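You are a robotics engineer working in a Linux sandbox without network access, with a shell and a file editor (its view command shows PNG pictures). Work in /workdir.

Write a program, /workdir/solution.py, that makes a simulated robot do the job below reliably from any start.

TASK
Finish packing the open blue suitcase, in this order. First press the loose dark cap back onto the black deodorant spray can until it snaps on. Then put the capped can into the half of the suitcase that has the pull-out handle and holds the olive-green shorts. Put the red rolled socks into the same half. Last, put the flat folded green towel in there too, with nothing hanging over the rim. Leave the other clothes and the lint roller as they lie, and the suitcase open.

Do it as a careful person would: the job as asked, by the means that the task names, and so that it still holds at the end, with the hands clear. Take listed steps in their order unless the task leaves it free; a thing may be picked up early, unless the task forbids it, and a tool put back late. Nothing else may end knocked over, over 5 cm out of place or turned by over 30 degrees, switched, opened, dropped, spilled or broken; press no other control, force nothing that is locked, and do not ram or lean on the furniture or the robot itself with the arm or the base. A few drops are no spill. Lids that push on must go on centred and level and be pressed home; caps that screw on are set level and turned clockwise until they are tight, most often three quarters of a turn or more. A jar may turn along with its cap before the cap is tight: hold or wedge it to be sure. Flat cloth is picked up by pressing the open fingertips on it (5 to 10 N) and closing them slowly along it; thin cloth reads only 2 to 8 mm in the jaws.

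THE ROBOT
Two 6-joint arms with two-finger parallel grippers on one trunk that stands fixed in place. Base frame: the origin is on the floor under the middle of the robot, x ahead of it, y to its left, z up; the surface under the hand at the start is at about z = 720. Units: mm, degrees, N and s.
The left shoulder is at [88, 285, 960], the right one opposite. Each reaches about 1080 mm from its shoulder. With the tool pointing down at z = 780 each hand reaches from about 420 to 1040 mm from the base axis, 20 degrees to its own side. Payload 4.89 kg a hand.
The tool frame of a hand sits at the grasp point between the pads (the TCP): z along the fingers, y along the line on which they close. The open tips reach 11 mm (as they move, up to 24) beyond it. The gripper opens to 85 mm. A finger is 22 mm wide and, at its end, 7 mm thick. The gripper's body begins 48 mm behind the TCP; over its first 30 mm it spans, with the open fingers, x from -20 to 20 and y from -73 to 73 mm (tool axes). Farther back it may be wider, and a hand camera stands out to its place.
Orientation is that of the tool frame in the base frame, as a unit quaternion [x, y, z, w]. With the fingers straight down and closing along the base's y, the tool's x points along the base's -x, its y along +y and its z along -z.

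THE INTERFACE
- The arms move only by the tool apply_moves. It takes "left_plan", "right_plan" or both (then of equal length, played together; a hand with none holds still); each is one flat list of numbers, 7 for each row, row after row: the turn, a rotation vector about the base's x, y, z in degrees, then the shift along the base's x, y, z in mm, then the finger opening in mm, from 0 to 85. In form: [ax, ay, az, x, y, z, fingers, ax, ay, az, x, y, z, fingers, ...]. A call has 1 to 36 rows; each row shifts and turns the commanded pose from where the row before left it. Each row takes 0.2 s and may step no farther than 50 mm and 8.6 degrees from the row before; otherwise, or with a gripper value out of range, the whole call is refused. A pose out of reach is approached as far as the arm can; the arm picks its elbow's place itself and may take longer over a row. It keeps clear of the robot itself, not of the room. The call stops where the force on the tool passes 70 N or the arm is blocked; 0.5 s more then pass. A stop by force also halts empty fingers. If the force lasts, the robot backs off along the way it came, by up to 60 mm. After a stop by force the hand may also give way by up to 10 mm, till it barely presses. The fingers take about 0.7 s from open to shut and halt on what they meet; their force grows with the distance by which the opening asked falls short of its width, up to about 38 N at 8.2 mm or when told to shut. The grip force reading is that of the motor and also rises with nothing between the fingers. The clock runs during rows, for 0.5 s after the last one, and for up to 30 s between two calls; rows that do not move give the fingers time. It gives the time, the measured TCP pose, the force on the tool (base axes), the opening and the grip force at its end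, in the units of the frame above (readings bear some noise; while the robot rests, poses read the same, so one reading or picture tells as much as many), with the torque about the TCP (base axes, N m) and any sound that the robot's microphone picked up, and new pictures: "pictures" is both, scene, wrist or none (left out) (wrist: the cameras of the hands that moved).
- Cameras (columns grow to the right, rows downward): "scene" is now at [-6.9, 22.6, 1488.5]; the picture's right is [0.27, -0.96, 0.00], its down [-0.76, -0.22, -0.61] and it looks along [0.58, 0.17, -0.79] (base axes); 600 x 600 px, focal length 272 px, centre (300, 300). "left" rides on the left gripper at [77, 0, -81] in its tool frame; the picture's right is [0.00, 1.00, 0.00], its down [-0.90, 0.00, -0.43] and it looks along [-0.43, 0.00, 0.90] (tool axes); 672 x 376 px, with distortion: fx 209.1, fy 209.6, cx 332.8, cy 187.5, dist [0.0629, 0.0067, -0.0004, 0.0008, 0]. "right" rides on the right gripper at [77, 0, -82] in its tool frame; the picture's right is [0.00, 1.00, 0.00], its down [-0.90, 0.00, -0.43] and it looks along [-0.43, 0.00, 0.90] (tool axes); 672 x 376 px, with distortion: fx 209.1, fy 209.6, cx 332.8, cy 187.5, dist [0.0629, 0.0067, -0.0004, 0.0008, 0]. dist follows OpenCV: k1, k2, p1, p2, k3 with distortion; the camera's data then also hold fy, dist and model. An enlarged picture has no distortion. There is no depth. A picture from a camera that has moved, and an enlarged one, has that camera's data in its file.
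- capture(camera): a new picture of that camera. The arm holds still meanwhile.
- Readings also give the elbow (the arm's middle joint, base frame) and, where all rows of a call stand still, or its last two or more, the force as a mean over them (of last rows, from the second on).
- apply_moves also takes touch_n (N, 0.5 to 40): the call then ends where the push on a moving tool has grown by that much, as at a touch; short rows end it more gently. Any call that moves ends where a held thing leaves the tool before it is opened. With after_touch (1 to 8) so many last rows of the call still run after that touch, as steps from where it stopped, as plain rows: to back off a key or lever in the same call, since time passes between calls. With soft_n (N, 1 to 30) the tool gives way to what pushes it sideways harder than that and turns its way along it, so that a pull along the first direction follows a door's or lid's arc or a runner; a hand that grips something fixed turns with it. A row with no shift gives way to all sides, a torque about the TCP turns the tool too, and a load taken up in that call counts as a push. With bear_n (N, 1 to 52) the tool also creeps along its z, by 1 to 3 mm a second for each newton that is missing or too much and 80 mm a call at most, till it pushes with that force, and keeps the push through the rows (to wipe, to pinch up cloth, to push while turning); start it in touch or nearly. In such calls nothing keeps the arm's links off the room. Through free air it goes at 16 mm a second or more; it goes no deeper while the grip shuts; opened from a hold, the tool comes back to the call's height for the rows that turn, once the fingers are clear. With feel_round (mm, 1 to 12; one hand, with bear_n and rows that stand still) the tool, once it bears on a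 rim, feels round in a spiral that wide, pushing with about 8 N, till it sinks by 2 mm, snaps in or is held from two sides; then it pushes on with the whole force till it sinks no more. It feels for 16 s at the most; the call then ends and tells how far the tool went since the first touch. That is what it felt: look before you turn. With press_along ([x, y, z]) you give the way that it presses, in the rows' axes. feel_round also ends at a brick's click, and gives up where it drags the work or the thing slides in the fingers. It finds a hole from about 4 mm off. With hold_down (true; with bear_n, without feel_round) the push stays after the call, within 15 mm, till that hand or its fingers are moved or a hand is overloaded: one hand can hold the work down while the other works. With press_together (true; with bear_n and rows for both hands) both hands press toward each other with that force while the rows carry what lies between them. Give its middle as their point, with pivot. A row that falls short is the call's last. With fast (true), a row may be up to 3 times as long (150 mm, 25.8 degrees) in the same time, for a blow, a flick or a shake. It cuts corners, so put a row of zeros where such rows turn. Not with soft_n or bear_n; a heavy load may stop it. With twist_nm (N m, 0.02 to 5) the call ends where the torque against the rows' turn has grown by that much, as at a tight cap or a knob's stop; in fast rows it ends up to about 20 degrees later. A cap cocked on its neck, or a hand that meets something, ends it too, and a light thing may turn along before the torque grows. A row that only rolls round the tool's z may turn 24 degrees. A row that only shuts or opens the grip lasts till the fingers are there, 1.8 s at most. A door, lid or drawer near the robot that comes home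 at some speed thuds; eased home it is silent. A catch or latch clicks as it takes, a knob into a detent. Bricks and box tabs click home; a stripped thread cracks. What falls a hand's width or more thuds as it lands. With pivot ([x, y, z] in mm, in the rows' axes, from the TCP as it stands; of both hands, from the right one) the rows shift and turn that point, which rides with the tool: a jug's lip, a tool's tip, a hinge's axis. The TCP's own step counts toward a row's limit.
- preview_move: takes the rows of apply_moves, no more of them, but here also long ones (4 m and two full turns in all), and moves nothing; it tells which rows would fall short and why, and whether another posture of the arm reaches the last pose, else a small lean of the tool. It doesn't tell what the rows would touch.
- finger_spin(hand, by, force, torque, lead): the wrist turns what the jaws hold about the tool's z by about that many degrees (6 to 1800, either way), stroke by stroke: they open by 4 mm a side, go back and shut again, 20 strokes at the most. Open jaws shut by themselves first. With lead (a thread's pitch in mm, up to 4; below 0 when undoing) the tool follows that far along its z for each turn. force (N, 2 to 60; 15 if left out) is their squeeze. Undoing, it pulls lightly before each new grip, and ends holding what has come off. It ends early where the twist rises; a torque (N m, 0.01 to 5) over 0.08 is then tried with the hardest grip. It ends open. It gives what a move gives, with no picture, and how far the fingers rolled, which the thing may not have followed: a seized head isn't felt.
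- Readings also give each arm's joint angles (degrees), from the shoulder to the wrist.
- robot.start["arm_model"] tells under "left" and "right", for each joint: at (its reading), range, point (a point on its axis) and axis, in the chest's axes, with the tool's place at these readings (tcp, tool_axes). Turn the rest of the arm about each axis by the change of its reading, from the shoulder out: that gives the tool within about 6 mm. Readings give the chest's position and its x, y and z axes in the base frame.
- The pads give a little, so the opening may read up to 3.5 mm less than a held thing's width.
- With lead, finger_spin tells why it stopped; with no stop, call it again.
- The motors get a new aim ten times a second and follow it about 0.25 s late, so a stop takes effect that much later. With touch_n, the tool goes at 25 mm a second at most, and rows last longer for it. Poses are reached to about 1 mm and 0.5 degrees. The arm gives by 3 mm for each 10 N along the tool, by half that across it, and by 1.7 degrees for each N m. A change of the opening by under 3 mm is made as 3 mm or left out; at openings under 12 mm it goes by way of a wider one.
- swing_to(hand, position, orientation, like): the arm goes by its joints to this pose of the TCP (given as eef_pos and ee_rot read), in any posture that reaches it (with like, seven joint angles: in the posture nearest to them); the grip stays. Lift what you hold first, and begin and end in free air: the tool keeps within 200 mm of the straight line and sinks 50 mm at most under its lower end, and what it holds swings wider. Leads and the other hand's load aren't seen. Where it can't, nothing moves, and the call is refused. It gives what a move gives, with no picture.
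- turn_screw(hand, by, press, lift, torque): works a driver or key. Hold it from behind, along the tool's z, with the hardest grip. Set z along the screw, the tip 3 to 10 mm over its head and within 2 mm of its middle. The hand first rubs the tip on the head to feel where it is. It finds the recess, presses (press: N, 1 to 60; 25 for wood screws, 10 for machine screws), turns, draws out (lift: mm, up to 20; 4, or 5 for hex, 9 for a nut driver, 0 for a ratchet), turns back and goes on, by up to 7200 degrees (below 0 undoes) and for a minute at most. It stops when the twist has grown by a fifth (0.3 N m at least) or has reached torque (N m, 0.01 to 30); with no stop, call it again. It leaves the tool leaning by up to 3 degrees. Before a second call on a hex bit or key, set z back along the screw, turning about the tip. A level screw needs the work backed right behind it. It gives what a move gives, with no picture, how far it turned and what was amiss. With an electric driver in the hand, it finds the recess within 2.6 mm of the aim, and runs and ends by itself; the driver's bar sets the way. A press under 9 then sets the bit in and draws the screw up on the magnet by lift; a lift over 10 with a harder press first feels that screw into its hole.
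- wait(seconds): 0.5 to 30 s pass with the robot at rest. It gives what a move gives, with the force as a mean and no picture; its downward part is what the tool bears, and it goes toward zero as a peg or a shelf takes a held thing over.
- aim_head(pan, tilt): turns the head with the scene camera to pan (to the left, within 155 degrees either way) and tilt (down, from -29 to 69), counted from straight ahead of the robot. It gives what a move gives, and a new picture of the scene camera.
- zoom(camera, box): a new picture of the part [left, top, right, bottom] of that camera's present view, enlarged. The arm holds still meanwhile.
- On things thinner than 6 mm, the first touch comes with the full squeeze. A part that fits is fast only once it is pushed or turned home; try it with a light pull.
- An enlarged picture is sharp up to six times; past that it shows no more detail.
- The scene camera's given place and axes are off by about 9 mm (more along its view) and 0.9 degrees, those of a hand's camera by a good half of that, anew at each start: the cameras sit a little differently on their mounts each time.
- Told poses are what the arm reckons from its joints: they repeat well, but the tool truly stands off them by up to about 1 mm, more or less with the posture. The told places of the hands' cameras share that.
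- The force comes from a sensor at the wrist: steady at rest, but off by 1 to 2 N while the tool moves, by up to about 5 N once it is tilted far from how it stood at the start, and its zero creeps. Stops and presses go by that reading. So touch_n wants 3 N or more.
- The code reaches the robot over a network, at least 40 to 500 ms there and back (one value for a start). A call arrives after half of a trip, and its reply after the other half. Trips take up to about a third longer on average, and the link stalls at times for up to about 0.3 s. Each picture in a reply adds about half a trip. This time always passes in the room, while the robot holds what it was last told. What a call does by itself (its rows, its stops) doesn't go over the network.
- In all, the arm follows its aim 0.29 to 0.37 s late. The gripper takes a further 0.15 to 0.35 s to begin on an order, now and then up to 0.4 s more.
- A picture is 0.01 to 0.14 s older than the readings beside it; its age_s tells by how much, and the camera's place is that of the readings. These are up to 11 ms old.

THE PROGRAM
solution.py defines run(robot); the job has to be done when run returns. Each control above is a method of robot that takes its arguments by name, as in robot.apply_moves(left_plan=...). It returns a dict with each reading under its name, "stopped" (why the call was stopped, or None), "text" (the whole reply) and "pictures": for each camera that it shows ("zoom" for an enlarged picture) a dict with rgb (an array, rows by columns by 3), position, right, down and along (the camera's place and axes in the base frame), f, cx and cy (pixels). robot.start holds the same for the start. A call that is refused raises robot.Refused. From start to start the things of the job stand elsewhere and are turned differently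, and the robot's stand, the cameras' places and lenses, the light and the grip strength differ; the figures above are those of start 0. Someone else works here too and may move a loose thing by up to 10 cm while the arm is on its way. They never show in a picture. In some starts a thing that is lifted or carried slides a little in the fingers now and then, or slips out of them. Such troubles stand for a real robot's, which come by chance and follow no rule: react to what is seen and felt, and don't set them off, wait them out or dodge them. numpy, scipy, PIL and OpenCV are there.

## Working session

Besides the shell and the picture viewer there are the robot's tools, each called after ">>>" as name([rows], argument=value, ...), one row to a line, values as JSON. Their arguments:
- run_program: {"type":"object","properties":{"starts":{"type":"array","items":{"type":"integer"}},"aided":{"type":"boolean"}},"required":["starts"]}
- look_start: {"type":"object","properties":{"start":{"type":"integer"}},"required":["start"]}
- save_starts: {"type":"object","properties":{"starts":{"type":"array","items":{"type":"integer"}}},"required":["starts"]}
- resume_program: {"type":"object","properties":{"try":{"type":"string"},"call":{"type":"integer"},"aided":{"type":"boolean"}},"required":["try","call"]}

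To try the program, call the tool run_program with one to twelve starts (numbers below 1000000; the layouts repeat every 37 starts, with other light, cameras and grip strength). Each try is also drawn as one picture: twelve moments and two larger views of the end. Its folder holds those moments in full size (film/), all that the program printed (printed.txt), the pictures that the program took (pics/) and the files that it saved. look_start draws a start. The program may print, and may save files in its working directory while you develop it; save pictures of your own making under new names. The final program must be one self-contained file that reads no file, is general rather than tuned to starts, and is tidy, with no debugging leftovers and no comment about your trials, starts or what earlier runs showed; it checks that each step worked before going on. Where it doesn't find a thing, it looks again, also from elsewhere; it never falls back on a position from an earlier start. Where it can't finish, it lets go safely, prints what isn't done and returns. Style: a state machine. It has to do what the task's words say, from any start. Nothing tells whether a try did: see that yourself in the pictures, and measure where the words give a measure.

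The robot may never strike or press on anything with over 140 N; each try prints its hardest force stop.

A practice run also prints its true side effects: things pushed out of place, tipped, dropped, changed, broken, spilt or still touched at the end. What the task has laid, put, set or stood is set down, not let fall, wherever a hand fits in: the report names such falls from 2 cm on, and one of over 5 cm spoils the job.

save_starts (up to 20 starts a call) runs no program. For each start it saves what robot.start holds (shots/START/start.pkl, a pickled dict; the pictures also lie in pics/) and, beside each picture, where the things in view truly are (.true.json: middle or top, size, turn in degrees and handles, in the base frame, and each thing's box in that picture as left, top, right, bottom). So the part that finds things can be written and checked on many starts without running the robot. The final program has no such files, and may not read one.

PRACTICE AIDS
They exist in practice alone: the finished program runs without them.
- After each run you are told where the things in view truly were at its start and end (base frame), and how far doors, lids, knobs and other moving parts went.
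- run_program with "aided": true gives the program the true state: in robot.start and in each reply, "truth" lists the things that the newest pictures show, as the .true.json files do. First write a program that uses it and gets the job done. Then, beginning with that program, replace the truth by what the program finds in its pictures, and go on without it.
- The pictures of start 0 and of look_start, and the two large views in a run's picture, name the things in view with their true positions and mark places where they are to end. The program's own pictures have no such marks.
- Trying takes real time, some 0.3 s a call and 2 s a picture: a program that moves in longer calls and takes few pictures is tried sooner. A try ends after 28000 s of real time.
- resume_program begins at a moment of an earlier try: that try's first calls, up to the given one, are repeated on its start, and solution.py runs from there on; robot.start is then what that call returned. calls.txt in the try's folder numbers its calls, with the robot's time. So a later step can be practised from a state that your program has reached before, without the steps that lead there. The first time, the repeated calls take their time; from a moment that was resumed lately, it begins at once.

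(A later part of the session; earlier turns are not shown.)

>>> run_program(starts=[13,100,101,102,103,104,105,106,107,108], aided=true)

```text
start 13: the program ran to its end; ended at 409 s after 215 calls; force stops 0; side effects: none; picture: runs/016_start13/film.png
truly, at the start (base frame, mm): deodorant can middle [229.0, 136.0, 797.0], turned 115.0 degrees; suitcase middle [511.0, -134.0, 780.0], turned -90.0 degrees; clean rolled socks middle [700.0, 120.0, 748.0]; folded towel middle [352.0, 650.0, 725.0], its own corners [[457.0, 801.0, 723.0], [449.0, 799.0, 729.0], [450.0, 501.0, 728.0], [453.0, 503.0, 723.0]], 53% lying open; baggage label middle [528.0, 67.0, 816.0], its own corners [[497.0, 66.0, 794.0], [568.0, 69.0, 798.0], [537.0, 67.0, 829.0], [514.0, 67.0, 835.0]], 24% lying open; suitcase pull handle middle [407.0, -148.0, 734.0], slid to 0.0 (shut 0.0, open 400.0); olive shorts middle [331.0, -106.0, 770.0], its own corners (two of the hem, then the upper outer ends) [[258.0, 11.0, 792.0], [258.0, -207.0, 756.0], [416.0, -184.0, 747.0], [373.0, 26.0, 747.0]], the middle of its top edge [374.0, -105.0, 747.0], 27% lying open; dirt-bike t-shirt middle [539.0, 327.0, 726.0], its own corners (two of the hem, then the upper outer ends) [[229.0, 272.0, 731.0], [228.0, 269.0, 727.0], [728.0, 295.0, 725.0], [708.0, 422.0, 732.0]], the middle of its top edge [808.0, 373.0, 722.0], 51% lying open; flower-print t-shirt middle [716.0, 660.0, 739.0], its own corners (two of the hem, then the upper outer ends) [[741.0, 697.0, 727.0], [588.0, 736.0, 761.0], [625.0, 617.0, 742.0], [873.0, 687.0, 732.0]], the middle of its top edge [860.0, 597.0, 722.0], 22% lying open; grey lint roller roll middle [532.0, 213.0, 748.0], turned to -0.7 degrees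 (shut 0.0, open 360.0); trousers middle [718.0, 760.0, 769.0], its own corners (two of the hem, then the upper outer ends) [[580.0, 622.0, 786.0], [757.0, 588.0, 801.0], [800.0, 796.0, 740.0], [599.0, 892.0, 735.0]], the middle of its top edge [750.0, 834.0, 769.0], 21% lying open; lint roller middle [455.0, 208.0, 745.0], turned -86.0 degrees; back left castor middle [802.0, 11.0, 754.0], turned to 2.2 degrees (shut 0.0, open 360.0); back left wheel middle [822.0, 1.0, 754.0], turned to -0.0 degrees (shut 0.0, open 360.0)
truly, at the end (base frame, mm): deodorant can middle [697.0, -170.0, 770.0], turned 0.0 degrees; suitcase middle [512.0, -134.0, 780.0], turned -90.0 degrees; clean rolled socks middle [693.0, -28.0, 774.0]; folded towel middle [530.0, -134.0, 759.0], its own corners [[614.0, -47.0, 749.0], [634.0, 12.0, 749.0], [648.0, -220.0, 749.0], [507.0, -180.0, 749.0]], 43% lying open; lock-side suitcase hook middle [355.0, -760.0, 815.0], turned to 90.0 degrees (shut 0.0, open 90.0); suitcase lid middle [512.0, -553.0, 750.0], turned to 180.0 degrees (shut 0.0, open 180.0); wheel-side suitcase hook middle [710.0, -760.0, 815.0], turned to 90.0 degrees (shut 0.0, open 90.0)
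truly, parts that move: suitcase pull handle slides from 0 (shut) to 400 (open) mm: 0 at the start, 0 to 0 on the way, 0 at the end; grey lint roller roll turns from 0 (shut) to 360 (open) degrees: -0.7 at the start, -0.7 to -0.7 on the way, -0.7 at the end; back left castor turns from 0 (shut) to 360 (open) degrees: 2.2 at the start, 2.2 to 2.7 on the way, 2.7 at the end; back left wheel turns from 0 (shut) to 360 (open) degrees: -0 at the start, -0 to -0 on the way, -0 at the end; suitcase lid turns from 0 (shut) to 180 (open) degrees: 180 at the start, 180 to 180 on the way, 180 at the end; pull handle release button slides from 0 (shut) to 4 (open) mm: -0 at the start, -0 to -0 on the way, -0 at the end; first lock dial turns from 0 (shut) to 324 (open) degrees: 144 at the start, 144 to 144 on the way, 144 at the end; second lock dial turns from 0 (shut) to 324 (open) degrees: 72 at the start, 72 to 72 on the way, 72 at the end
call 58 t 107.7 PACK_CAN: the can slipped out of the fingers
call 66 t 119.0 PACK_CAN: the can is no longer where it was seen
call 109 t 196.6 PACK_CAN: the can slipped out of the fingers
call 120 t 216.7 PACK_CAN: the can slipped out of the fingers
call 131 t 236.2 PACK_CAN: the can slipped out of the fingers
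call 142 t 256.2 PACK_CAN: the can slipped out of the fingers
end inspect t 408.8 calls 216 cpu 34

start 100: the program ran to its end; ended at 224 s after 118 calls; force stops 0; side effects: none; picture: runs/016_start100/film.png
truly, at the start (base frame, mm): deodorant can middle [274.0, 185.0, 797.0], turned 38.0 degrees; suitcase middle [511.0, -84.0, 780.0], turned -90.0 degrees; clean rolled socks middle [700.0, 170.0, 748.0]; folded towel middle [352.0, 700.0, 725.0], its own corners [[457.0, 851.0, 723.0], [449.0, 849.0, 729.0], [450.0, 551.0, 728.0], [453.0, 553.0, 723.0]], 53% lying open; baggage label middle [528.0, 117.0, 816.0], its own corners [[497.0, 116.0, 794.0], [568.0, 119.0, 798.0], [537.0, 117.0, 829.0], [514.0, 117.0, 835.0]], 24% lying open; dirt-bike t-shirt middle [539.0, 377.0, 726.0], its own corners (two of the hem, then the upper outer ends) [[229.0, 322.0, 731.0], [228.0, 319.0, 727.0], [728.0, 345.0, 725.0], [708.0, 472.0, 732.0]], the middle of its top edge [808.0, 423.0, 722.0], 51% lying open; grey lint roller roll middle [532.0, 263.0, 748.0], turned to -0.7 degrees (shut 0.0, open 360.0); lint roller middle [456.0, 258.0, 745.0], turned -86.0 degrees; suitcase pull handle middle [407.0, -98.0, 734.0], slid to 0.0 (shut 0.0, open 400.0); olive shorts middle [331.0, -56.0, 770.0], its own corners (two of the hem, then the upper outer ends) [[258.0, 61.0, 792.0], [258.0, -157.0, 756.0], [416.0, -134.0, 747.0], [373.0, 76.0, 747.0]], the middle of its top edge [374.0, -55.0, 747.0], 27% lying open; third lock dial middle [357.0, 102.0, 782.0], turned to 252.0 degrees (shut 0.0, open 324.0); second lock dial middle [343.0, 102.0, 782.0], turned to 72.0 degrees (shut 0.0, open 324.0); first lock dial middle [328.0, 102.0,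 782.0], turned to 144.0 degrees (shut 0.0, open 324.0); back left castor middle [802.0, 61.0, 754.0], turned to 2.2 degrees (shut 0.0, open 360.0)
truly, at the end (base frame, mm): deodorant can middle [686.0, -117.0, 770.0], turned 180.0 degrees; suitcase middle [511.0, -84.0, 780.0], turned -90.0 degrees; clean rolled socks middle [694.0, 25.0, 774.0]; folded towel middle [530.0, -96.0, 759.0], its own corners [[662.0, -56.0, 749.0], [564.0, 7.0, 749.0], [585.0, -183.0, 755.0], [613.0, -192.0, 749.0]], 42% lying open; lock-side suitcase hook middle [355.0, -710.0, 815.0], turned to 90.0 degrees (shut 0.0, open 90.0); suitcase lid middle [512.0, -503.0, 750.0], turned to 180.0 degrees (shut 0.0, open 180.0); wheel-side suitcase hook middle [710.0, -710.0, 815.0], turned to 90.0 degrees (shut 0.0, open 90.0)
truly, parts that move: grey lint roller roll turns from 0 (shut) to 360 (open) degrees: -0.7 at the start, -0.7 to -0.7 on the way, -0.7 at the end; suitcase pull handle slides from 0 (shut) to 400 (open) mm: 0 at the start, 0 to 0 on the way, 0 at the end; third lock dial turns from 0 (shut) to 324 (open) degrees: 252 at the start, 252 to 252 on the way, 252 at the end; second lock dial turns from 0 (shut) to 324 (open) degrees: 72 at the start, 72 to 72 on the way, 72 at the end; first lock dial turns from 0 (shut) to 324 (open) degrees: 144 at the start, 144 to 144 on the way, 144 at the end; back left castor turns from 0 (shut) to 360 (open) degrees: 2.2 at the start, 2.2 to 2.3 on the way, 2.3 at the end; suitcase lid turns from 0 (shut) to 180 (open) degrees: 180 at the start, 180 to 180 on the way, 180 at the end; pull handle release button slides from 0 (shut) to 4 (open) mm: -0 at the start, -0 to -0 on the way, -0 at the end
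end inspect t 224.3 calls 119 cpu 9

start 101: the program ran to its end; ended at 243 s after 119 calls; force stops 0; side effects: none; picture: runs/016_start101/film.png
truly, at the start (base frame, mm): deodorant can middle [224.0, 176.0, 797.0], turned -3.0 degrees; suitcase middle [511.0, -84.0, 780.0], turned -90.0 degrees; clean rolled socks middle [700.0, 170.0, 748.0]; folded towel middle [352.0, 700.0, 725.0], its own corners [[457.0, 851.0, 723.0], [449.0, 849.0, 729.0], [450.0, 551.0, 728.0], [453.0, 553.0, 723.0]], 53% lying open; baggage label middle [528.0, 117.0, 816.0], its own corners [[497.0, 116.0, 794.0], [568.0, 119.0, 798.0], [537.0, 117.0, 829.0], [514.0, 117.0, 835.0]], 24% lying open; third lock dial middle [357.0, 102.0, 782.0], turned to 252.0 degrees (shut 0.0, open 324.0); suitcase pull handle middle [407.0, -98.0, 734.0], slid to 0.0 (shut 0.0, open 400.0); olive shorts middle [331.0, -56.0, 770.0], its own corners (two of the hem, then the upper outer ends) [[258.0, 61.0, 792.0], [258.0, -157.0, 756.0], [416.0, -134.0, 747.0], [373.0, 76.0, 747.0]], the middle of its top edge [374.0, -55.0, 747.0], 27% lying open; second lock dial middle [343.0, 102.0, 782.0], turned to 72.0 degrees (shut 0.0, open 324.0); back left castor middle [802.0, 61.0, 754.0], turned to 2.2 degrees (shut 0.0, open 360.0); back left wheel middle [822.0, 51.0, 754.0], turned to -0.0 degrees (shut 0.0, open 360.0); dirt-bike t-shirt middle [539.0, 377.0, 726.0], its own corners (two of the hem, then the upper outer ends) [[229.0, 322.0, 731.0], [228.0, 319.0, 727.0], [728.0, 345.0, 725.0], [708.0, 472.0, 732.0]], the middle of its top edge [808.0, 423.0, 722.0], 51% lying open; lid middle [350.0, 160.0, 741.0], turned -90.0 degrees
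truly, at the end (base frame, mm): deodorant can middle [699.0, -115.0, 770.0], turned 180.0 degrees; suitcase middle [511.0, -84.0, 780.0], turned -90.0 degrees; clean rolled socks middle [692.0, 29.0, 774.0]; folded towel middle [527.0, -78.0, 758.0], its own corners [[636.0, 8.0, 749.0], [640.0, 60.0, 749.0], [619.0, -186.0, 749.0], [562.0, -178.0, 749.0]], 43% lying open; lock-side suitcase hook middle [355.0, -710.0, 815.0], turned to 90.0 degrees (shut 0.0, open 90.0); suitcase lid middle [512.0, -503.0, 750.0], turned to 180.0 degrees (shut 0.0, open 180.0); wheel-side suitcase hook middle [710.0, -710.0, 815.0], turned to 90.0 degrees (shut 0.0, open 90.0)
truly, parts that move: third lock dial turns from 0 (shut) to 324 (open) degrees: 252 at the start, 252 to 252 on the way, 252 at the end; suitcase pull handle slides from 0 (shut) to 400 (open) mm: 0 at the start, 0 to 0 on the way, 0 at the end; second lock dial turns from 0 (shut) to 324 (open) degrees: 72 at the start, 72 to 72 on the way, 72 at the end; back left castor turns from 0 (shut) to 360 (open) degrees: 2.2 at the start, 2.2 to 2.4 on the way, 2.4 at the end; back left wheel turns from 0 (shut) to 360 (open) degrees: -0 at the start, -0 to -0 on the way, -0 at the end; suitcase lid turns from 0 (shut) to 180 (open) degrees: 180 at the start, 180 to 180 on the way, 180 at the end; pull handle release button slides from 0 (shut) to 4 (open) mm: -0 at the start, -0 to -0 on the way, -0 at the end; grey lint roller roll turns from 0 (shut) to 360 (open) degrees: -0.7 at the start, -0.7 to -0.7 on the way, -0.7 at the end
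end inspect t 242.7 calls 120 cpu 8

start 102: the program ran to its end; ended at 223 s after 112 calls; force stops 0; side effects: none; picture: runs/016_start102/film.png
truly, at the start (base frame, mm): deodorant can middle [283.0, 140.0, 797.0], turned -164.0 degrees; suitcase middle [511.0, -134.0, 780.0], turned -90.0 degrees; clean rolled socks middle [700.0, 120.0, 748.0]; folded towel middle [352.0, 650.0, 725.0], its own corners [[457.0, 801.0, 723.0], [449.0, 799.0, 729.0], [450.0, 501.0, 728.0], [453.0, 503.0, 723.0]], 53% lying open; baggage label middle [528.0, 67.0, 816.0], its own corners [[497.0, 66.0, 794.0], [568.0, 69.0, 798.0], [537.0, 67.0, 829.0], [514.0, 67.0, 835.0]], 24% lying open; suitcase pull handle middle [407.0, -148.0, 734.0], slid to 0.0 (shut 0.0, open 400.0); back right wheel middle [822.0, -295.0, 754.0], turned to 0.0 degrees (shut 0.0, open 360.0); olive shorts middle [331.0, -106.0, 770.0], its own corners (two of the hem, then the upper outer ends) [[258.0, 11.0, 792.0], [258.0, -207.0, 756.0], [416.0, -184.0, 747.0], [373.0, 26.0, 747.0]], the middle of its top edge [374.0, -105.0, 747.0], 27% lying open; dirt-bike t-shirt middle [539.0, 327.0, 726.0], its own corners (two of the hem, then the upper outer ends) [[229.0, 272.0, 731.0], [228.0, 269.0, 727.0], [728.0, 295.0, 725.0], [708.0, 422.0, 732.0]], the middle of its top edge [808.0, 373.0, 722.0], 51% lying open; grey lint roller roll middle [532.0, 213.0, 748.0], turned to -0.7 degrees (shut 0.0, open 360.0); back left castor middle [802.0, 11.0, 754.0], turned to 2.2 degrees (shut 0.0, open 360.0); lid inner castor middle [802.0, -395.0, 754.0], turned to 1.9 degrees (shut 0.0, open 360.0); back left wheel middle [822.0, 1.0, 754.0], turned to -0.0 degrees (shut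 0.0, open 360.0)
truly, at the end (base frame, mm): deodorant can middle [691.0, -169.0, 770.0], turned 0.0 degrees; suitcase middle [512.0, -134.0, 780.0], turned -90.0 degrees; clean rolled socks middle [694.0, -28.0, 774.0]; folded towel middle [527.0, -173.0, 760.0], its own corners [[548.0, -175.0, 749.0], [615.0, 30.0, 749.0], [643.0, -254.0, 749.0], [476.0, -267.0, 749.0]], 51% lying open; lock-side suitcase hook middle [355.0, -760.0, 815.0], turned to 90.0 degrees (shut 0.0, open 90.0); suitcase lid middle [512.0, -553.0, 750.0], turned to 180.0 degrees (shut 0.0, open 180.0); wheel-side suitcase hook middle [710.0, -760.0, 815.0], turned to 90.0 degrees (shut 0.0, open 90.0)
truly, parts that move: suitcase pull handle slides from 0 (shut) to 400 (open) mm: 0 at the start, 0 to 0 on the way, 0 at the end; back right wheel turns from 0 (shut) to 360 (open) degrees: 0 at the start, 0 to 0 on the way, 0 at the end; grey lint roller roll turns from 0 (shut) to 360 (open) degrees: -0.7 at the start, -0.7 to -0.7 on the way, -0.7 at the end; back left castor turns from 0 (shut) to 360 (open) degrees: 2.2 at the start, 2.2 to 2.3 on the way, 2.3 at the end; lid inner castor turns from 0 (shut) to 360 (open) degrees: 1.9 at the start, 1.9 to 2.2 on the way, 2.2 at the end; back left wheel turns from 0 (shut) to 360 (open) degrees: -0 at the start, -0 to -0 on the way, -0 at the end; suitcase lid turns from 0 (shut) to 180 (open) degrees: 180 at the start, 180 to 180 on the way, 180 at the end; pull handle release button slides from 0 (shut) to 4 (open) mm: -0 at the start, -0 to -0 on the way, -0 at the end
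end inspect t 222.6 calls 113 cpu 8

start 103: the program ran to its end; ended at 275 s after 104 calls; force stops 0; side effects: none; picture: runs/016_start103/film.png
truly, at the start (base frame, mm): deodorant can middle [298.0, 70.0, 797.0], turned 175.0 degrees; suitcase middle [561.0, -184.0, 780.0], turned -90.0 degrees; clean rolled socks middle [750.0, 70.0, 748.0]; folded towel middle [402.0, 600.0, 725.0], its own corners [[507.0, 751.0, 723.0], [499.0, 749.0, 729.0], [500.0, 451.0, 728.0], [503.0, 453.0, 723.0]], 53% lying open; baggage label middle [578.0, 17.0, 816.0], its own corners [[547.0, 16.0, 794.0], [618.0, 19.0, 798.0], [587.0, 17.0, 829.0], [564.0, 17.0, 835.0]], 24% lying open; grey lint roller roll middle [582.0, 163.0, 748.0], turned to -0.7 degrees (shut 0.0, open 360.0); lint roller middle [505.0, 158.0, 745.0], turned -86.0 degrees; olive shorts middle [381.0, -156.0, 770.0], its own corners (two of the hem, then the upper outer ends) [[308.0, -39.0, 792.0], [308.0, -257.0, 756.0], [466.0, -234.0, 747.0], [423.0, -24.0, 747.0]], the middle of its top edge [424.0, -155.0, 747.0], 27% lying open; suitcase pull handle middle [457.0, -198.0, 734.0], slid to 0.0 (shut 0.0, open 400.0); dirt-bike t-shirt middle [589.0, 277.0, 726.0], its own corners (two of the hem, then the upper outer ends) [[279.0, 222.0, 731.0], [278.0, 219.0, 727.0], [778.0, 245.0, 725.0], [758.0, 372.0, 732.0]], the middle of its top edge [858.0, 323.0, 722.0], 51% lying open; lid middle [400.0, 60.0, 741.0], turned -90.0 degrees
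truly, at the end (base frame, mm): deodorant can middle [724.0, -229.0, 770.0], turned -1.0 degrees; suitcase middle [561.0, -184.0, 780.0], turned -90.0 degrees; clean rolled socks middle [745.0, -85.0, 774.0]; folded towel middle [608.0, -193.0, 758.0], its own corners [[676.0, -53.0, 749.0], [674.0, -38.0, 753.0], [689.0, -228.0, 755.0], [680.0, -215.0, 749.0]], 39% lying open; lock-side suitcase hook middle [405.0, -810.0, 815.0], turned to 90.0 degrees (shut 0.0, open 90.0); suitcase lid middle [562.0, -603.0, 750.0], turned to 180.0 degrees (shut 0.0, open 180.0)
truly, parts that move: grey lint roller roll turns from 0 (shut) to 360 (open) degrees: -0.7 at the start, -0.7 to -0.7 on the way, -0.7 at the end; suitcase pull handle slides from 0 (shut) to 400 (open) mm: 0 at the start, 0 to 0 on the way, 0 at the end; suitcase lid turns from 0 (shut) to 180 (open) degrees: 180 at the start, 180 to 180 on the way, 180 at the end; pull handle release button slides from 0 (shut) to 4 (open) mm: -0 at the start, -0 to -0 on the way, -0 at the end; first lock dial turns from 0 (shut) to 324 (open) degrees: 144 at the start, 144 to 144 on the way, 144 at the end; second lock dial turns from 0 (shut) to 324 (open) degrees: 72 at the start, 72 to 72 on the way, 72 at the end; third lock dial turns from 0 (shut) to 324 (open) degrees: 252 at the start, 252 to 252 on the way, 252 at the end; back left wheel turns from 0 (shut) to 360 (open) degrees: -0 at the start, -0 to -0 on the way, -0 at the end
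end inspect t 274.3 calls 105 cpu 9

start 104: the program ran to its end; ended at 262 s after 118 calls; force stops 0; side effects: none; picture: runs/016_start104/film.png
truly, at the start (base frame, mm): deodorant can middle [326.0, 187.0, 797.0], turned -122.0 degrees; suitcase middle [561.0, -84.0, 780.0], turned -90.0 degrees; clean rolled socks middle [750.0, 170.0, 748.0]; folded towel middle [402.0, 700.0, 725.0], its own corners [[507.0, 851.0, 723.0], [499.0, 849.0, 729.0], [500.0, 551.0, 728.0], [503.0, 553.0, 723.0]], 53% lying open; lint roller middle [506.0, 258.0, 745.0], turned -86.0 degrees; grey lint roller roll middle [582.0, 263.0, 748.0], turned to -0.7 degrees (shut 0.0, open 360.0); dirt-bike t-shirt middle [589.0, 377.0, 726.0], its own corners (two of the hem, then the upper outer ends) [[279.0, 322.0, 731.0], [278.0, 319.0, 727.0], [778.0, 345.0, 725.0], [758.0, 472.0, 732.0]], the middle of its top edge [858.0, 423.0, 722.0], 51% lying open; baggage label middle [578.0, 117.0, 816.0], its own corners [[547.0, 116.0, 794.0], [618.0, 119.0, 798.0], [587.0, 117.0, 829.0], [564.0, 117.0, 835.0]], 24% lying open; lid middle [400.0, 160.0, 741.0], turned -90.0 degrees; third lock dial middle [407.0, 102.0, 782.0], turned to 252.0 degrees (shut 0.0, open 324.0); second lock dial middle [393.0, 102.0, 782.0], turned to 72.0 degrees (shut 0.0, open 324.0); first lock dial middle [378.0, 102.0, 782.0], turned to 144.0 degrees (shut 0.0, open 324.0); olive shorts middle [381.0, -56.0, 770.0], its own corners (two of the hem, then the upper outer ends) [[308.0, 61.0, 792.0], [308.0, -157.0, 756.0], [466.0, -134.0, 747.0], [423.0, 76.0, 747.0]], the middle of its top edge [424.0, -55.0, 747.0], 27% lying open; suitcase pull handle middle [457.0,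 -98.0, 734.0], slid to 0.0 (shut 0.0, open 400.0)
truly, at the end (base frame, mm): deodorant can middle [793.0, -55.0, 770.0], turned 1.0 degrees; suitcase middle [564.0, -84.0, 780.0], turned -90.0 degrees; clean rolled socks middle [750.0, 170.0, 748.0]; folded towel middle [402.0, 700.0, 725.0], its own corners [[507.0, 851.0, 723.0], [499.0, 849.0, 729.0], [500.0, 551.0, 728.0], [503.0, 553.0, 723.0]], 53% lying open; lock-side suitcase hook middle [405.0, -709.0, 815.0], turned to 90.0 degrees (shut 0.0, open 90.0); suitcase lid middle [562.0, -503.0, 750.0], turned to 180.0 degrees (shut 0.0, open 180.0); wheel-side suitcase hook middle [760.0, -711.0, 815.0], turned to 90.0 degrees (shut 0.0, open 90.0)
truly, parts that move: grey lint roller roll turns from 0 (shut) to 360 (open) degrees: -0.7 at the start, -0.7 to -0.7 on the way, -0.7 at the end; third lock dial turns from 0 (shut) to 324 (open) degrees: 252 at the start, 252 to 252 on the way, 252 at the end; second lock dial turns from 0 (shut) to 324 (open) degrees: 72 at the start, 72 to 72 on the way, 72 at the end; first lock dial turns from 0 (shut) to 324 (open) degrees: 144 at the start, 144 to 144 on the way, 144 at the end; suitcase pull handle slides from 0 (shut) to 400 (open) mm: 0 at the start, 0 to 0 on the way, 0 at the end; suitcase lid turns from 0 (shut) to 180 (open) degrees: 180 at the start, 180 to 180 on the way, 180 at the end; pull handle release button slides from 0 (shut) to 4 (open) mm: -0 at the start, -0 to -0 on the way, -0 at the end; back left wheel turns from 0 (shut) to 360 (open) degrees: -0 at the start, -0 to -0 on the way, -0 at the end
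call 57 t 115.6 PACK_CAN: the can slipped out of the fingers
call 70 t 148.5 PACK_CAN: the hand met something beside the can
call 79 t 167.8 PACK_CAN: the hand met something beside the can
call 88 t 187.2 PACK_CAN: the hand met something beside the can
call 97 t 211.3 PACK_CAN: the hand met something beside the can
call 106 t 233.7 PACK_CAN: the hand met something beside the can
call 115 t 253.4 PACK_CAN: the hand met something beside the can
Not done: cap the can and pack it; pack the socks; pack the towel
end pack_can t 261.8 calls 119 cpu 18

start 105: the program ran to its end; ended at 261 s after 115 calls; force stops 0; side effects: none; picture: runs/016_start105/film.png
truly, at the start (base frame, mm): deodorant can middle [335.0, 171.0, 797.0], turned 15.0 degrees; suitcase middle [562.0, -84.0, 780.0], turned -90.0 degrees; clean rolled socks middle [750.0, 170.0, 748.0]; folded towel middle [402.0, 700.0, 725.0], its own corners [[507.0, 852.0, 723.0], [499.0, 849.0, 729.0], [500.0, 551.0, 728.0], [503.0, 553.0, 723.0]], 53% lying open; lint roller middle [505.0, 258.0, 745.0], turned -86.0 degrees; grey lint roller roll middle [582.0, 263.0, 748.0], turned to -0.7 degrees (shut 0.0, open 360.0); dirt-bike t-shirt middle [589.0, 377.0, 726.0], its own corners (two of the hem, then the upper outer ends) [[279.0, 322.0, 731.0], [278.0, 319.0, 727.0], [778.0, 345.0, 725.0], [758.0, 472.0, 732.0]], the middle of its top edge [858.0, 424.0, 722.0], 51% lying open; baggage label middle [578.0, 118.0, 816.0], its own corners [[547.0, 117.0, 794.0], [618.0, 119.0, 798.0], [587.0, 118.0, 829.0], [564.0, 117.0, 835.0]], 24% lying open; olive shorts middle [381.0, -56.0, 770.0], its own corners (two of the hem, then the upper outer ends) [[308.0, 61.0, 792.0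], [308.0, -157.0, 756.0], [466.0, -134.0, 747.0], [423.0, 76.0, 747.0]], the middle of its top edge [424.0, -55.0, 747.0], 27% lying open; suitcase pull handle middle [457.0, -98.0, 734.0], slid to 0.0 (shut 0.0, open 400.0); third lock dial middle [407.0, 102.0, 782.0], turned to 252.0 degrees (shut 0.0, open 324.0); lid middle [400.0, 160.0, 741.0], turned -90.0 degrees; second lock dial middle [392.0, 102.0, 782.0], turned to 72.0 degrees (shut 0.0, open 324.0)
truly, at the end (base frame, mm): deodorant can middle [735.0, -119.0, 770.0], turned 180.0 degrees; suitcase middle [562.0, -84.0, 780.0], turned -90.0 degrees; clean rolled socks middle [740.0, 22.0, 774.0]; folded towel middle [572.0, -77.0, 762.0], its own corners [[668.0, -32.0, 749.0], [684.0, 52.0, 749.0], [683.0, -206.0, 749.0], [558.0, -159.0, 749.0]], 40% lying open; lock-side suitcase hook middle [405.0, -710.0, 815.0], turned to 90.0 degrees (shut 0.0, open 90.0); suitcase lid middle [562.0, -503.0, 750.0], turned to 180.0 degrees (shut 0.0, open 180.0); wheel-side suitcase hook middle [760.0, -710.0, 815.0], turned to 90.0 degrees (shut 0.0, open 90.0)
truly, parts that move: grey lint roller roll turns from 0 (shut) to 360 (open) degrees: -0.7 at the start, -0.7 to -0.7 on the way, -0.7 at the end; suitcase pull handle slides from 0 (shut) to 400 (open) mm: 0 at the start, 0 to 0 on the way, 0 at the end; third lock dial turns from 0 (shut) to 324 (open) degrees: 252 at the start, 252 to 252 on the way, 252 at the end; second lock dial turns from 0 (shut) to 324 (open) degrees: 72 at the start, 72 to 72 on the way, 72 at the end; suitcase lid turns from 0 (shut) to 180 (open) degrees: 180 at the start, 180 to 180 on the way, 180 at the end; first lock dial turns from 0 (shut) to 324 (open) degrees: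 144 at the start, 144 to 144 on the way, 144 at the end; pull handle release button slides from 0 (shut) to 4 (open) mm: -0 at the start, -0 to -0 on the way, -0 at the end; lid inner wheel turns from 0 (shut) to 360 (open) degrees: 0 at the start, 0 to 0 on the way, 0 at the end
end inspect t 261.0 calls 116 cpu 9

start 106: the program ran to its end; ended at 233 s after 105 calls; force stops 0; side effects: none; picture: runs/016_start106/film.png
truly, at the start (base frame, mm): deodorant can middle [388.0, 127.0, 797.0], turned 1.0 degrees; suitcase middle [611.0, -134.0, 780.0], turned -90.0 degrees; clean rolled socks middle [800.0, 120.0, 748.0]; folded towel middle [452.0, 650.0, 725.0], its own corners [[557.0, 801.0, 723.0], [549.0, 799.0, 729.0], [550.0, 501.0, 728.0], [553.0, 503.0, 723.0]], 53% lying open; suitcase pull handle middle [507.0, -148.0, 734.0], slid to 0.0 (shut 0.0, open 400.0); olive shorts middle [431.0, -106.0, 770.0], its own corners (two of the hem, then the upper outer ends) [[358.0, 11.0, 792.0], [358.0, -207.0, 756.0], [516.0, -184.0, 747.0], [473.0, 26.0, 747.0]], the middle of its top edge [474.0, -105.0, 747.0], 27% lying open; lint roller middle [555.0, 208.0, 745.0], turned -86.0 degrees; grey lint roller roll middle [632.0, 213.0, 748.0], turned to -0.7 degrees (shut 0.0, open 360.0); dirt-bike t-shirt middle [639.0, 327.0, 726.0], its own corners (two of the hem, then the upper outer ends) [[329.0, 272.0, 731.0], [328.0, 269.0, 727.0], [828.0, 295.0, 725.0], [808.0, 421.0, 732.0]], the middle of its top edge [908.0, 373.0, 722.0], 51% lying open; baggage label middle [628.0, 67.0, 816.0], its own corners [[597.0, 66.0, 794.0], [668.0, 69.0, 798.0], [637.0, 67.0, 829.0], [614.0, 67.0, 835.0]], 24% lying open; lid middle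 [450.0, 110.0, 741.0], turned -90.0 degrees
truly, at the end (base frame, mm): deodorant can middle [787.0, -168.0, 770.0], turned 180.0 degrees; suitcase middle [611.0, -134.0, 780.0], turned -90.0 degrees; clean rolled socks middle [793.0, -25.0, 774.0]; folded towel middle [631.0, -132.0, 759.0], its own corners [[736.0, -55.0, 749.0], [722.0, 31.0, 755.0], [750.0, -256.0, 749.0], [669.0, -239.0, 749.0]], 46% lying open; lock-side suitcase hook middle [455.0, -760.0, 815.0], turned to 90.0 degrees (shut 0.0, open 90.0); suitcase lid middle [612.0, -553.0, 750.0], turned to 180.0 degrees (shut 0.0, open 180.0)
truly, parts that move: suitcase pull handle slides from 0 (shut) to 400 (open) mm: 0 at the start, 0 to 0 on the way, 0 at the end; grey lint roller roll turns from 0 (shut) to 360 (open) degrees: -0.7 at the start, -0.7 to -0.7 on the way, -0.7 at the end; suitcase lid turns from 0 (shut) to 180 (open) degrees: 180 at the start, 180 to 180 on the way, 180 at the end; first lock dial turns from 0 (shut) to 324 (open) degrees: 144 at the start, 144 to 144 on the way, 144 at the end; second lock dial turns from 0 (shut) to 324 (open) degrees: 72 at the start, 72 to 72 on the way, 72 at the end; pull handle release button slides from 0 (shut) to 4 (open) mm: -0 at the start, -0 to -0 on the way, -0 at the end; third lock dial turns from 0 (shut) to 324 (open) degrees: 252 at the start, 252 to 252 on the way, 252 at the end; back left castor turns from 0 (shut) to 360 (open) degrees: 2.3 at the start, 2.3 to 2.3 on the way, 2.3 at the end
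end inspect t 233.2 calls 106 cpu 9

start 107: the program ran to its end; ended at 283 s after 136 calls; force stops 0; side effects: none; picture: runs/016_start107/film.png
truly, at the start (base frame, mm): deodorant can middle [281.0, 187.0, 797.0], turned -28.0 degrees; suitcase middle [511.0, -84.0, 780.0], turned -90.0 degrees; clean rolled socks middle [700.0, 170.0, 748.0]; folded towel middle [352.0, 700.0, 725.0], its own corners [[457.0, 851.0, 723.0], [449.0, 849.0, 729.0], [450.0, 551.0, 728.0], [453.0, 553.0, 723.0]], 53% lying open; baggage label middle [528.0, 117.0, 816.0], its own corners [[497.0, 116.0, 794.0], [568.0, 119.0, 798.0], [537.0, 117.0, 829.0], [514.0, 117.0, 835.0]], 24% lying open; grey lint roller roll middle [532.0, 263.0, 748.0], turned to -0.7 degrees (shut 0.0, open 360.0); lint roller middle [456.0, 258.0, 745.0], turned -86.0 degrees; dirt-bike t-shirt middle [539.0, 377.0, 726.0], its own corners (two of the hem, then the upper outer ends) [[229.0, 322.0, 731.0], [228.0, 319.0, 727.0], [728.0, 345.0, 725.0], [708.0, 472.0, 732.0]], the middle of its top edge [808.0, 423.0, 722.0], 51% lying open; third lock dial middle [357.0, 102.0, 782.0], turned to 252.0 degrees (shut 0.0, open 324.0); second lock dial middle [343.0, 102.0, 782.0], turned to 72.0 degrees (shut 0.0, open 324.0); suitcase pull handle middle [407.0, -98.0, 734.0], slid to 0.0 (shut 0.0, open 400.0); olive shorts middle [331.0, -56.0, 770.0], its own corners (two of the hem, then the upper outer ends) [[258.0, 61.0, 792.0], [258.0, -157.0, 756.0], [416.0, -134.0, 747.0], [373.0, 76.0, 747.0]], the middle of its top edge [374.0, -55.0, 747.0], 27% lying open; first lock dial middle [328.0, 102.0, 782.0], turned to 144.0 degrees (shut 0.0, open 324.0); lid middle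 [350.0, 160.0, 741.0], turned -90.0 degrees
truly, at the end (base frame, mm): deodorant can middle [698.0, -119.0, 770.0], turned -179.0 degrees; suitcase middle [511.0, -84.0, 780.0], turned -90.0 degrees; clean rolled socks middle [693.0, 24.0, 774.0]; folded towel middle [551.0, -107.0, 760.0], its own corners [[595.0, -19.0, 749.0], [628.0, 80.0, 749.0], [601.0, -158.0, 749.0], [585.0, -275.0, 749.0]], 45% lying open; lock-side suitcase hook middle [355.0, -710.0, 815.0], turned to 90.0 degrees (shut 0.0, open 90.0); suitcase lid middle [512.0, -503.0, 750.0], turned to 180.0 degrees (shut 0.0, open 180.0); wheel-side suitcase hook middle [710.0, -710.0, 815.0], turned to 90.0 degrees (shut 0.0, open 90.0)
truly, parts that move: grey lint roller roll turns from 0 (shut) to 360 (open) degrees: -0.7 at the start, -0.7 to -0.7 on the way, -0.7 at the end; third lock dial turns from 0 (shut) to 324 (open) degrees: 252 at the start, 252 to 252 on the way, 252 at the end; second lock dial turns from 0 (shut) to 324 (open) degrees: 72 at the start, 72 to 72 on the way, 72 at the end; suitcase pull handle slides from 0 (shut) to 400 (open) mm: 0 at the start, 0 to 0 on the way, 0 at the end; first lock dial turns from 0 (shut) to 324 (open) degrees: 144 at the start, 144 to 144 on the way, 144 at the end; suitcase lid turns from 0 (shut) to 180 (open) degrees: 180 at the start, 180 to 180 on the way, 180 at the end; pull handle release button slides from 0 (shut) to 4 (open) mm: -0 at the start, -0 to -0 on the way, -0 at the end; lid inner wheel turns from 0 (shut) to 360 (open) degrees: 0 at the start, 0 to 0 on the way, 0 at the end
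end inspect t 283.0 calls 137 cpu 22

start 108: the program ran to its end; ended at 216 s after 100 calls; force stops 0; side effects: none; picture: runs/016_start108/film.png
truly, at the start (base frame, mm): deodorant can middle [283.0, 130.0, 797.0], turned 155.0 degrees; suitcase middle [561.0, -134.0, 780.0], turned -90.0 degrees; clean rolled socks middle [750.0, 120.0, 748.0]; folded towel middle [402.0, 650.0, 725.0], its own corners [[507.0, 801.0, 723.0], [499.0, 799.0, 729.0], [500.0, 501.0, 728.0], [503.0, 503.0, 723.0]], 53% lying open; baggage label middle [578.0, 67.0, 816.0], its own corners [[547.0, 66.0, 794.0], [618.0, 69.0, 798.0], [587.0, 67.0, 829.0], [564.0, 67.0, 835.0]], 24% lying open; suitcase pull handle middle [457.0, -148.0, 734.0], slid to 0.0 (shut 0.0, open 400.0); olive shorts middle [381.0, -106.0, 770.0], its own corners (two of the hem, then the upper outer ends) [[308.0, 11.0, 792.0], [308.0, -207.0, 756.0], [466.0, -184.0, 747.0], [423.0, 26.0, 747.0]], the middle of its top edge [424.0, -105.0, 747.0], 27% lying open; lint roller middle [505.0, 208.0, 745.0], turned -86.0 degrees; grey lint roller roll middle [582.0, 213.0, 748.0], turned to -0.7 degrees (shut 0.0, open 360.0); dirt-bike t-shirt middle [589.0, 327.0, 726.0], its own corners (two of the hem, then the upper outer ends) [[279.0, 272.0, 731.0], [278.0, 269.0, 727.0], [778.0, 295.0, 725.0], [758.0, 422.0, 732.0]], the middle of its top edge [858.0, 373.0, 722.0], 51% lying open; lid middle [400.0, 110.0, 741.0], turned -90.0 degrees; pull handle release button middle [275.0, -148.0, 734.0], slid to -0.0 (shut 0.0, open 4.0)
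truly, at the end (base frame, mm): deodorant can middle [736.0, -166.0, 770.0], turned 0.0 degrees; suitcase middle [562.0, -134.0, 780.0], turned -90.0 degrees; clean rolled socks middle [742.0, -25.0, 774.0]; folded towel middle [577.0, -130.0, 758.0], its own corners [[623.0, -17.0, 749.0], [677.0, -7.0, 749.0], [710.0, -239.0, 749.0], [625.0, -197.0, 749.0]], 45% lying open; lock-side suitcase hook middle [405.0, -760.0, 815.0], turned to 90.0 degrees (shut 0.0, open 90.0); suitcase lid middle [562.0, -553.0, 750.0], turned to 180.0 degrees (shut 0.0, open 180.0)
truly, parts that move: suitcase pull handle slides from 0 (shut) to 400 (open) mm: 0 at the start, 0 to 0 on the way, 0 at the end; grey lint roller roll turns from 0 (shut) to 360 (open) degrees: -0.7 at the start, -0.7 to -0.7 on the way, -0.7 at the end; pull handle release button slides from 0 (shut) to 4 (open) mm: -0 at the start, -0 to -0 on the way, -0 at the end; suitcase lid turns from 0 (shut) to 180 (open) degrees: 180 at the start, 180 to 180 on the way, 180 at the end; first lock dial turns from 0 (shut) to 324 (open) degrees: 144 at the start, 144 to 144 on the way, 144 at the end; second lock dial turns from 0 (shut) to 324 (open) degrees: 72 at the start, 72 to 72 on the way, 72 at the end; third lock dial turns from 0 (shut) to 324 (open) degrees: 252 at the start, 252 to 252 on the way, 252 at the end; back right wheel turns from 0 (shut) to 360 (open) degrees: 0 at the start, 0 to 0 on the way, 0 at the end
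end inspect t 216.2 calls 101 cpu 7
```

```bash
cd /workdir; python3 dev/log.py 13 54 68 can | cut -c1-190; echo ...; python3 dev/log.py 13 69 106 notes | cut -c1-150 | grep -v None;  python3 dev/log.py 13 106 158 can | cut -c1-190 | grep -v size_up
```

```text
     > best 0.72 0.46 ; check can 0.7 capped [225.9, 131.1, 803.5] up err [-2.1, -2.9, 6.5]
54 94.1 pack_can touch=4.0 [226.2,130.3,802.4] Fz 1.3 w 85.1  can[228,134,797]t0
55 95.9 pack_can  [225.7,130.8,802.5] Fz 1.5 w 47.3  can[229,134,797]t0
56 98.3 pack_can  [225.5,130.7,985.8] Fz -1.1 w 47.3  can[229,134,980]t0
57 103.1 pack_can  [225.9,130.4,985.6] Fz -2.5 w 47.3  can[226,125,990]t90
58 107.7 pack_can  [681.7,-160.2,955.8] Fz -0.8 w 32.5 stopped in row 19 (left h heard: thud, thud can[657,-139,770]t90
     > ! Slipped the can slipped out of the fingers
59 109.1 pack_can  [681.7,-160.2,955.7] Fz -0.9 w 47.6  can[663,-138,770]t90
60 110.1 pack_can  [681.7,-160.2,955.8] Fz -0.9 w 47.6  can[663,-138,770]t90
61 113.3 size_up  [215.3,84.5,967.7] Fz 0.0 w 85.1  can[663,-138,770]t90
62 zoom left can[663,-138,770]t90
     > best 0.35 0.27 ; best 0.56 0.49 ; spot can left capped [187.7, -8.0, 744.0] 90 err [-475.3, 130.0, -26.0]
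63 115.9 size_up  [164.2,-49.3,967.2] Fz -0.2 w 85.1  can[663,-138,770]t90
64 zoom left can[663,-138,770]t90
     > best 0.30 0.27 ; best 0.54 0.50 ; spot can left capped [176.2, -30.6, 744.0] 90 err [-486.8, 107.4, -26.0]
65 119.0 pack_can  [158.1,-30.6,931.2] Fz 0.6 w 62.4  can[663,-138,770]t90
66 zoom left can[663,-138,770]t90
     > best 0.26 ; ! Failed the can is no longer where it was seen
67 120.7 pack_can  [158.1,-30.7,931.1] Fz 0.7 w 77.3  can[663,-138,770]t90
68 121.7 pack_can  [158.0,-30.8,954.6] Fz -0.4 w 77.3  can[663,-138,770]t90
...
     > best 0.34 0.33 ; best 0.52 0.51 ; spot can left capped [223.8, -67.8, 744.0] -89 err [-439.2, 70.2, -26.0]
     > best 0.43 0.41 ; best 0.73 0.59 ; spot can scene capped [534.7, 176.7, 744.0] -91 err [-128.3, 314.7, -26.0]
     > best 0.35 0.34 ; best 0.53 0.48 ; spot can left capped [591.1, 195.8, 744.0] -173 err [-71.9, 333.8, -26.0]
     > best 0.30 0.26 ; best 0.56 0.52 ; spot can left capped [527.2, 236.5, 744.0] 95 err [-135.8, 374.5, -26.0]
     > best 0.35 0.33 ; best 0.54 0.48 ; spot can left capped [591.8, 195.5, 744.0] -170 err [-71.2, 333.5, -26.0]
     > best 0.55 0.49 ; spot can scene capped [361.6, -539.3, 829.5] up err [-301.4, -401.3, 59.5]
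     > best 0.59 0.40 ; spot can scene capped [394.3, 520.7, 803.5] up err [-268.7, 658.7, 33.5]
     > best 0.30 0.28 ; best 0.51 0.45 ; spot can left capped [416.0, 1.9, 770.0] -178 err [-247.0, 139.9, 0.0]
     > best 0.40 0.37 ; best 0.63 0.59 ; spot can left capped [663.9, -135.1, 770.0] -89 err [0.9, 2.9, 0.0]
     > best 0.31 0.25 ; best 0.65 0.48 ; spot can left capped [662.8, -133.9, 770.0] 91 err [-0.2, 4.1, 0.0]
     > best 0.64 ; check can 0.5 capped [662.5, -134.2, 770.0] 91 err [-0.5, 3.8, 0.0]
106 zoom left can[663,-138,770]t90
     > best 0.63 ; check can 0.3 capped [662.5, -133.9, 770.0] 91 err [-0.5, 4.1, 0.0]
107 192.7 pack_can touch=4.0 [662.1,-134.2,772.6] Fz 0.5 w 75.3  can[663,-138,770]t90
108 194.5 pack_can  [662.0,-134.1,772.6] Fz 2.1 w 47.3  can[662,-139,770]t90
109 196.6 pack_can  [661.8,-133.9,922.2] Fz -0.4 w 33.3 stopped in row 7 (left ha can[645,-128,770]t90
     > ! Slipped the can slipped out of the fingers
110 198.0 pack_can  [661.9,-134.0,922.4] Fz -0.5 w 48.4  can[644,-128,770]t90
111 199.2 pack_can  [662.1,-134.3,954.9] Fz -0.3 w 48.4  can[644,-128,770]t90
113 zoom left can[644,-128,770]t90
     > best 0.32 0.24 ; best 0.72 0.66 ; spot can left capped [643.9, -123.6, 770.0] 90 err [-0.1, 4.4, 0.0]
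114 203.1 pack_can  [644.2,-124.2,948.0] Fz 0.2 w 75.3  can[644,-128,770]t90
115 zoom left can[644,-128,770]t90
     > best 0.60 ; check can 0.0 capped [643.9, -123.6, 770.0] 90 err [-0.1, 4.4, 0.0]
116 207.5 pack_can touch=4.0 [644.2,-124.5,868.2] Fz 0.6 w 75.3  can[644,-128,770]t90
117 zoom left can[644,-128,770]t90
     > best 0.58 ; check can 5.0 capped [643.9, -118.6, 770.0] 90 err [-0.1, 9.4, 0.0]
118 212.6 pack_can touch=4.0 [644.2,-117.8,771.8] Fz 0.5 w 75.3  can[644,-128,770]t90
119 214.9 pack_can  [644.0,-117.9,772.0] Fz 0.7 w 47.6  can[644,-128,770]t90
120 216.7 pack_can  [644.2,-118.2,904.5] Fz -0.3 w 33.3 stopped in row 6 (left ha can[638,-118,770]t90
     > ! Slipped the can slipped out of the fingers
121 217.9 pack_can  [644.2,-118.2,904.9] Fz -0.6 w 48.4  can[638,-118,770]t90
122 219.3 pack_can  [643.7,-118.0,954.6] Fz -0.6 w 48.4  can[638,-118,770]t90
124 zoom left can[638,-118,770]t90
     > best 0.28 0.25 ; best 0.67 0.60 ; spot can left capped [638.2, -113.6, 770.0] 88 err [0.2, 4.4, 0.0]
125 223.3 pack_can  [638.7,-113.3,948.8] Fz 0.4 w 75.3  can[638,-118,770]t90
126 zoom left can[638,-118,770]t90
     > best 0.63 ; check can 0.3 capped [638.5, -113.6, 770.0] 88 err [0.5, 4.4, 0.0]
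127 227.8 pack_can touch=4.0 [638.6,-113.6,866.6] Fz 0.8 w 75.3  can[638,-118,770]t90
128 zoom left can[638,-118,770]t90
     > best 0.56 ; check can 0.5 capped [638.2, -113.3, 770.0] 88 err [0.2, 4.7, 0.0]
129 232.6 pack_can touch=4.0 [638.8,-114.2,771.9] Fz 0.4 w 75.3  can[638,-118,770]t90
130 234.3 pack_can  [638.7,-114.1,771.9] Fz 1.5 w 47.6  can[639,-118,770]t90
131 236.2 pack_can  [638.5,-114.1,926.5] Fz -0.5 w 33.3 stopped in row 7 (left ha heard: thud can[633,-118,770]t90
     > ! Slipped the can slipped out of the fingers
132 237.7 pack_can  [638.4,-114.2,926.8] Fz -0.3 w 48.4  can[633,-118,770]t90
133 238.9 pack_can  [638.2,-114.1,954.6] Fz -0.3 w 48.4  can[633,-118,770]t90
135 zoom left can[633,-118,770]t90
     > best 0.28 0.27 ; best 0.67 0.64 ; spot can left capped [633.1, -114.2, 770.0] 89 err [0.1, 3.8, 0.0]
136 243.5 pack_can  [633.5,-114.9,947.9] Fz 0.6 w 75.3  can[633,-118,770]t90
137 zoom left can[633,-118,770]t90
     > best 0.63 ; check can 0.5 capped [632.8, -113.9, 770.0] 89 err [-0.2, 4.1, 0.0]
138 247.7 pack_can touch=4.0 [633.6,-115.3,867.3] Fz 0.2 w 75.3  can[633,-118,770]t90
139 zoom left can[633,-118,770]t90
     > best 0.60 ; check can 0.3 capped [632.4, -113.9, 770.0] 89 err [-0.6, 4.1, 0.0]
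140 252.8 pack_can touch=4.0 [631.3,-112.8,771.5] Fz 0.8 w 75.3  can[633,-118,770]t90
141 254.4 pack_can  [631.3,-112.8,771.7] Fz 1.7 w 47.3  can[631,-118,770]t90
142 256.2 pack_can  [631.5,-113.1,903.2] Fz 0.0 w 32.8 stopped in row 6 (left ha can[638,-116,770]t90
     > ! Slipped the can slipped out of the fingers
143 257.8 pack_can  [631.4,-113.1,903.9] Fz -0.1 w 47.6  can[638,-116,770]t90
144 259.2 pack_can  [631.5,-113.0,954.4] Fz -0.6 w 47.6  can[638,-116,770]t90
146 zoom left can[638,-116,770]t90
     > best 0.25 0.22 ; best 0.71 0.61 ; spot can left capped [637.4, -111.7, 770.0] 89 err [-0.6, 4.3, 0.0]
147 263.8 pack_can  [637.5,-112.4,948.2] Fz 0.7 w 75.3  can[638,-116,770]t90
148 zoom left can[638,-116,770]t90
     > best 0.63 ; check can 0.0 capped [637.4, -111.7, 770.0] 89 err [-0.6, 4.3, 0.0]
149 268.2 pack_can touch=4.0 [637.2,-112.6,868.7] Fz 0.6 w 75.3  can[638,-116,770]t90
150 zoom left can[638,-116,770]t90
     > best 0.62 ; check can 0.3 capped [637.4, -111.4, 770.0] 89 err [-0.6, 4.6, 0.0]
151 273.3 pack_can touch=4.0 [637.5,-110.6,772.5] Fz 0.6 w 75.3  can[638,-116,770]t90
152 274.9 pack_can  [637.3,-110.5,772.6] Fz 0.5 w 47.6  can[637,-116,770]t90
153 277.5 pack_can  [637.2,-109.9,985.3] Fz -1.6 w 47.6  can[637,-116,983]t90
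154 278.5 pack_can  [637.2,-110.0,985.6] Fz -1.9 w 47.6  can[637,-116,983]t90
155 280.8 pack_can  [687.9,-164.0,842.4] Fz -0.9 w 47.6  can[688,-170,840]t90
156 284.8 pack_can touch=4.5 [688.1,-164.1,772.3] Fz 2.0 w 47.6 stopped in row 17 (left h can[688,-170,770]t90
157 286.2 pack_can  [688.1,-164.0,772.3] Fz 0.7 w 68.3  can[697,-170,770]t90
158 288.6 pack_can  [687.6,-163.6,955.2] Fz -0.2 w 68.3  can[697,-170,770]t90
```

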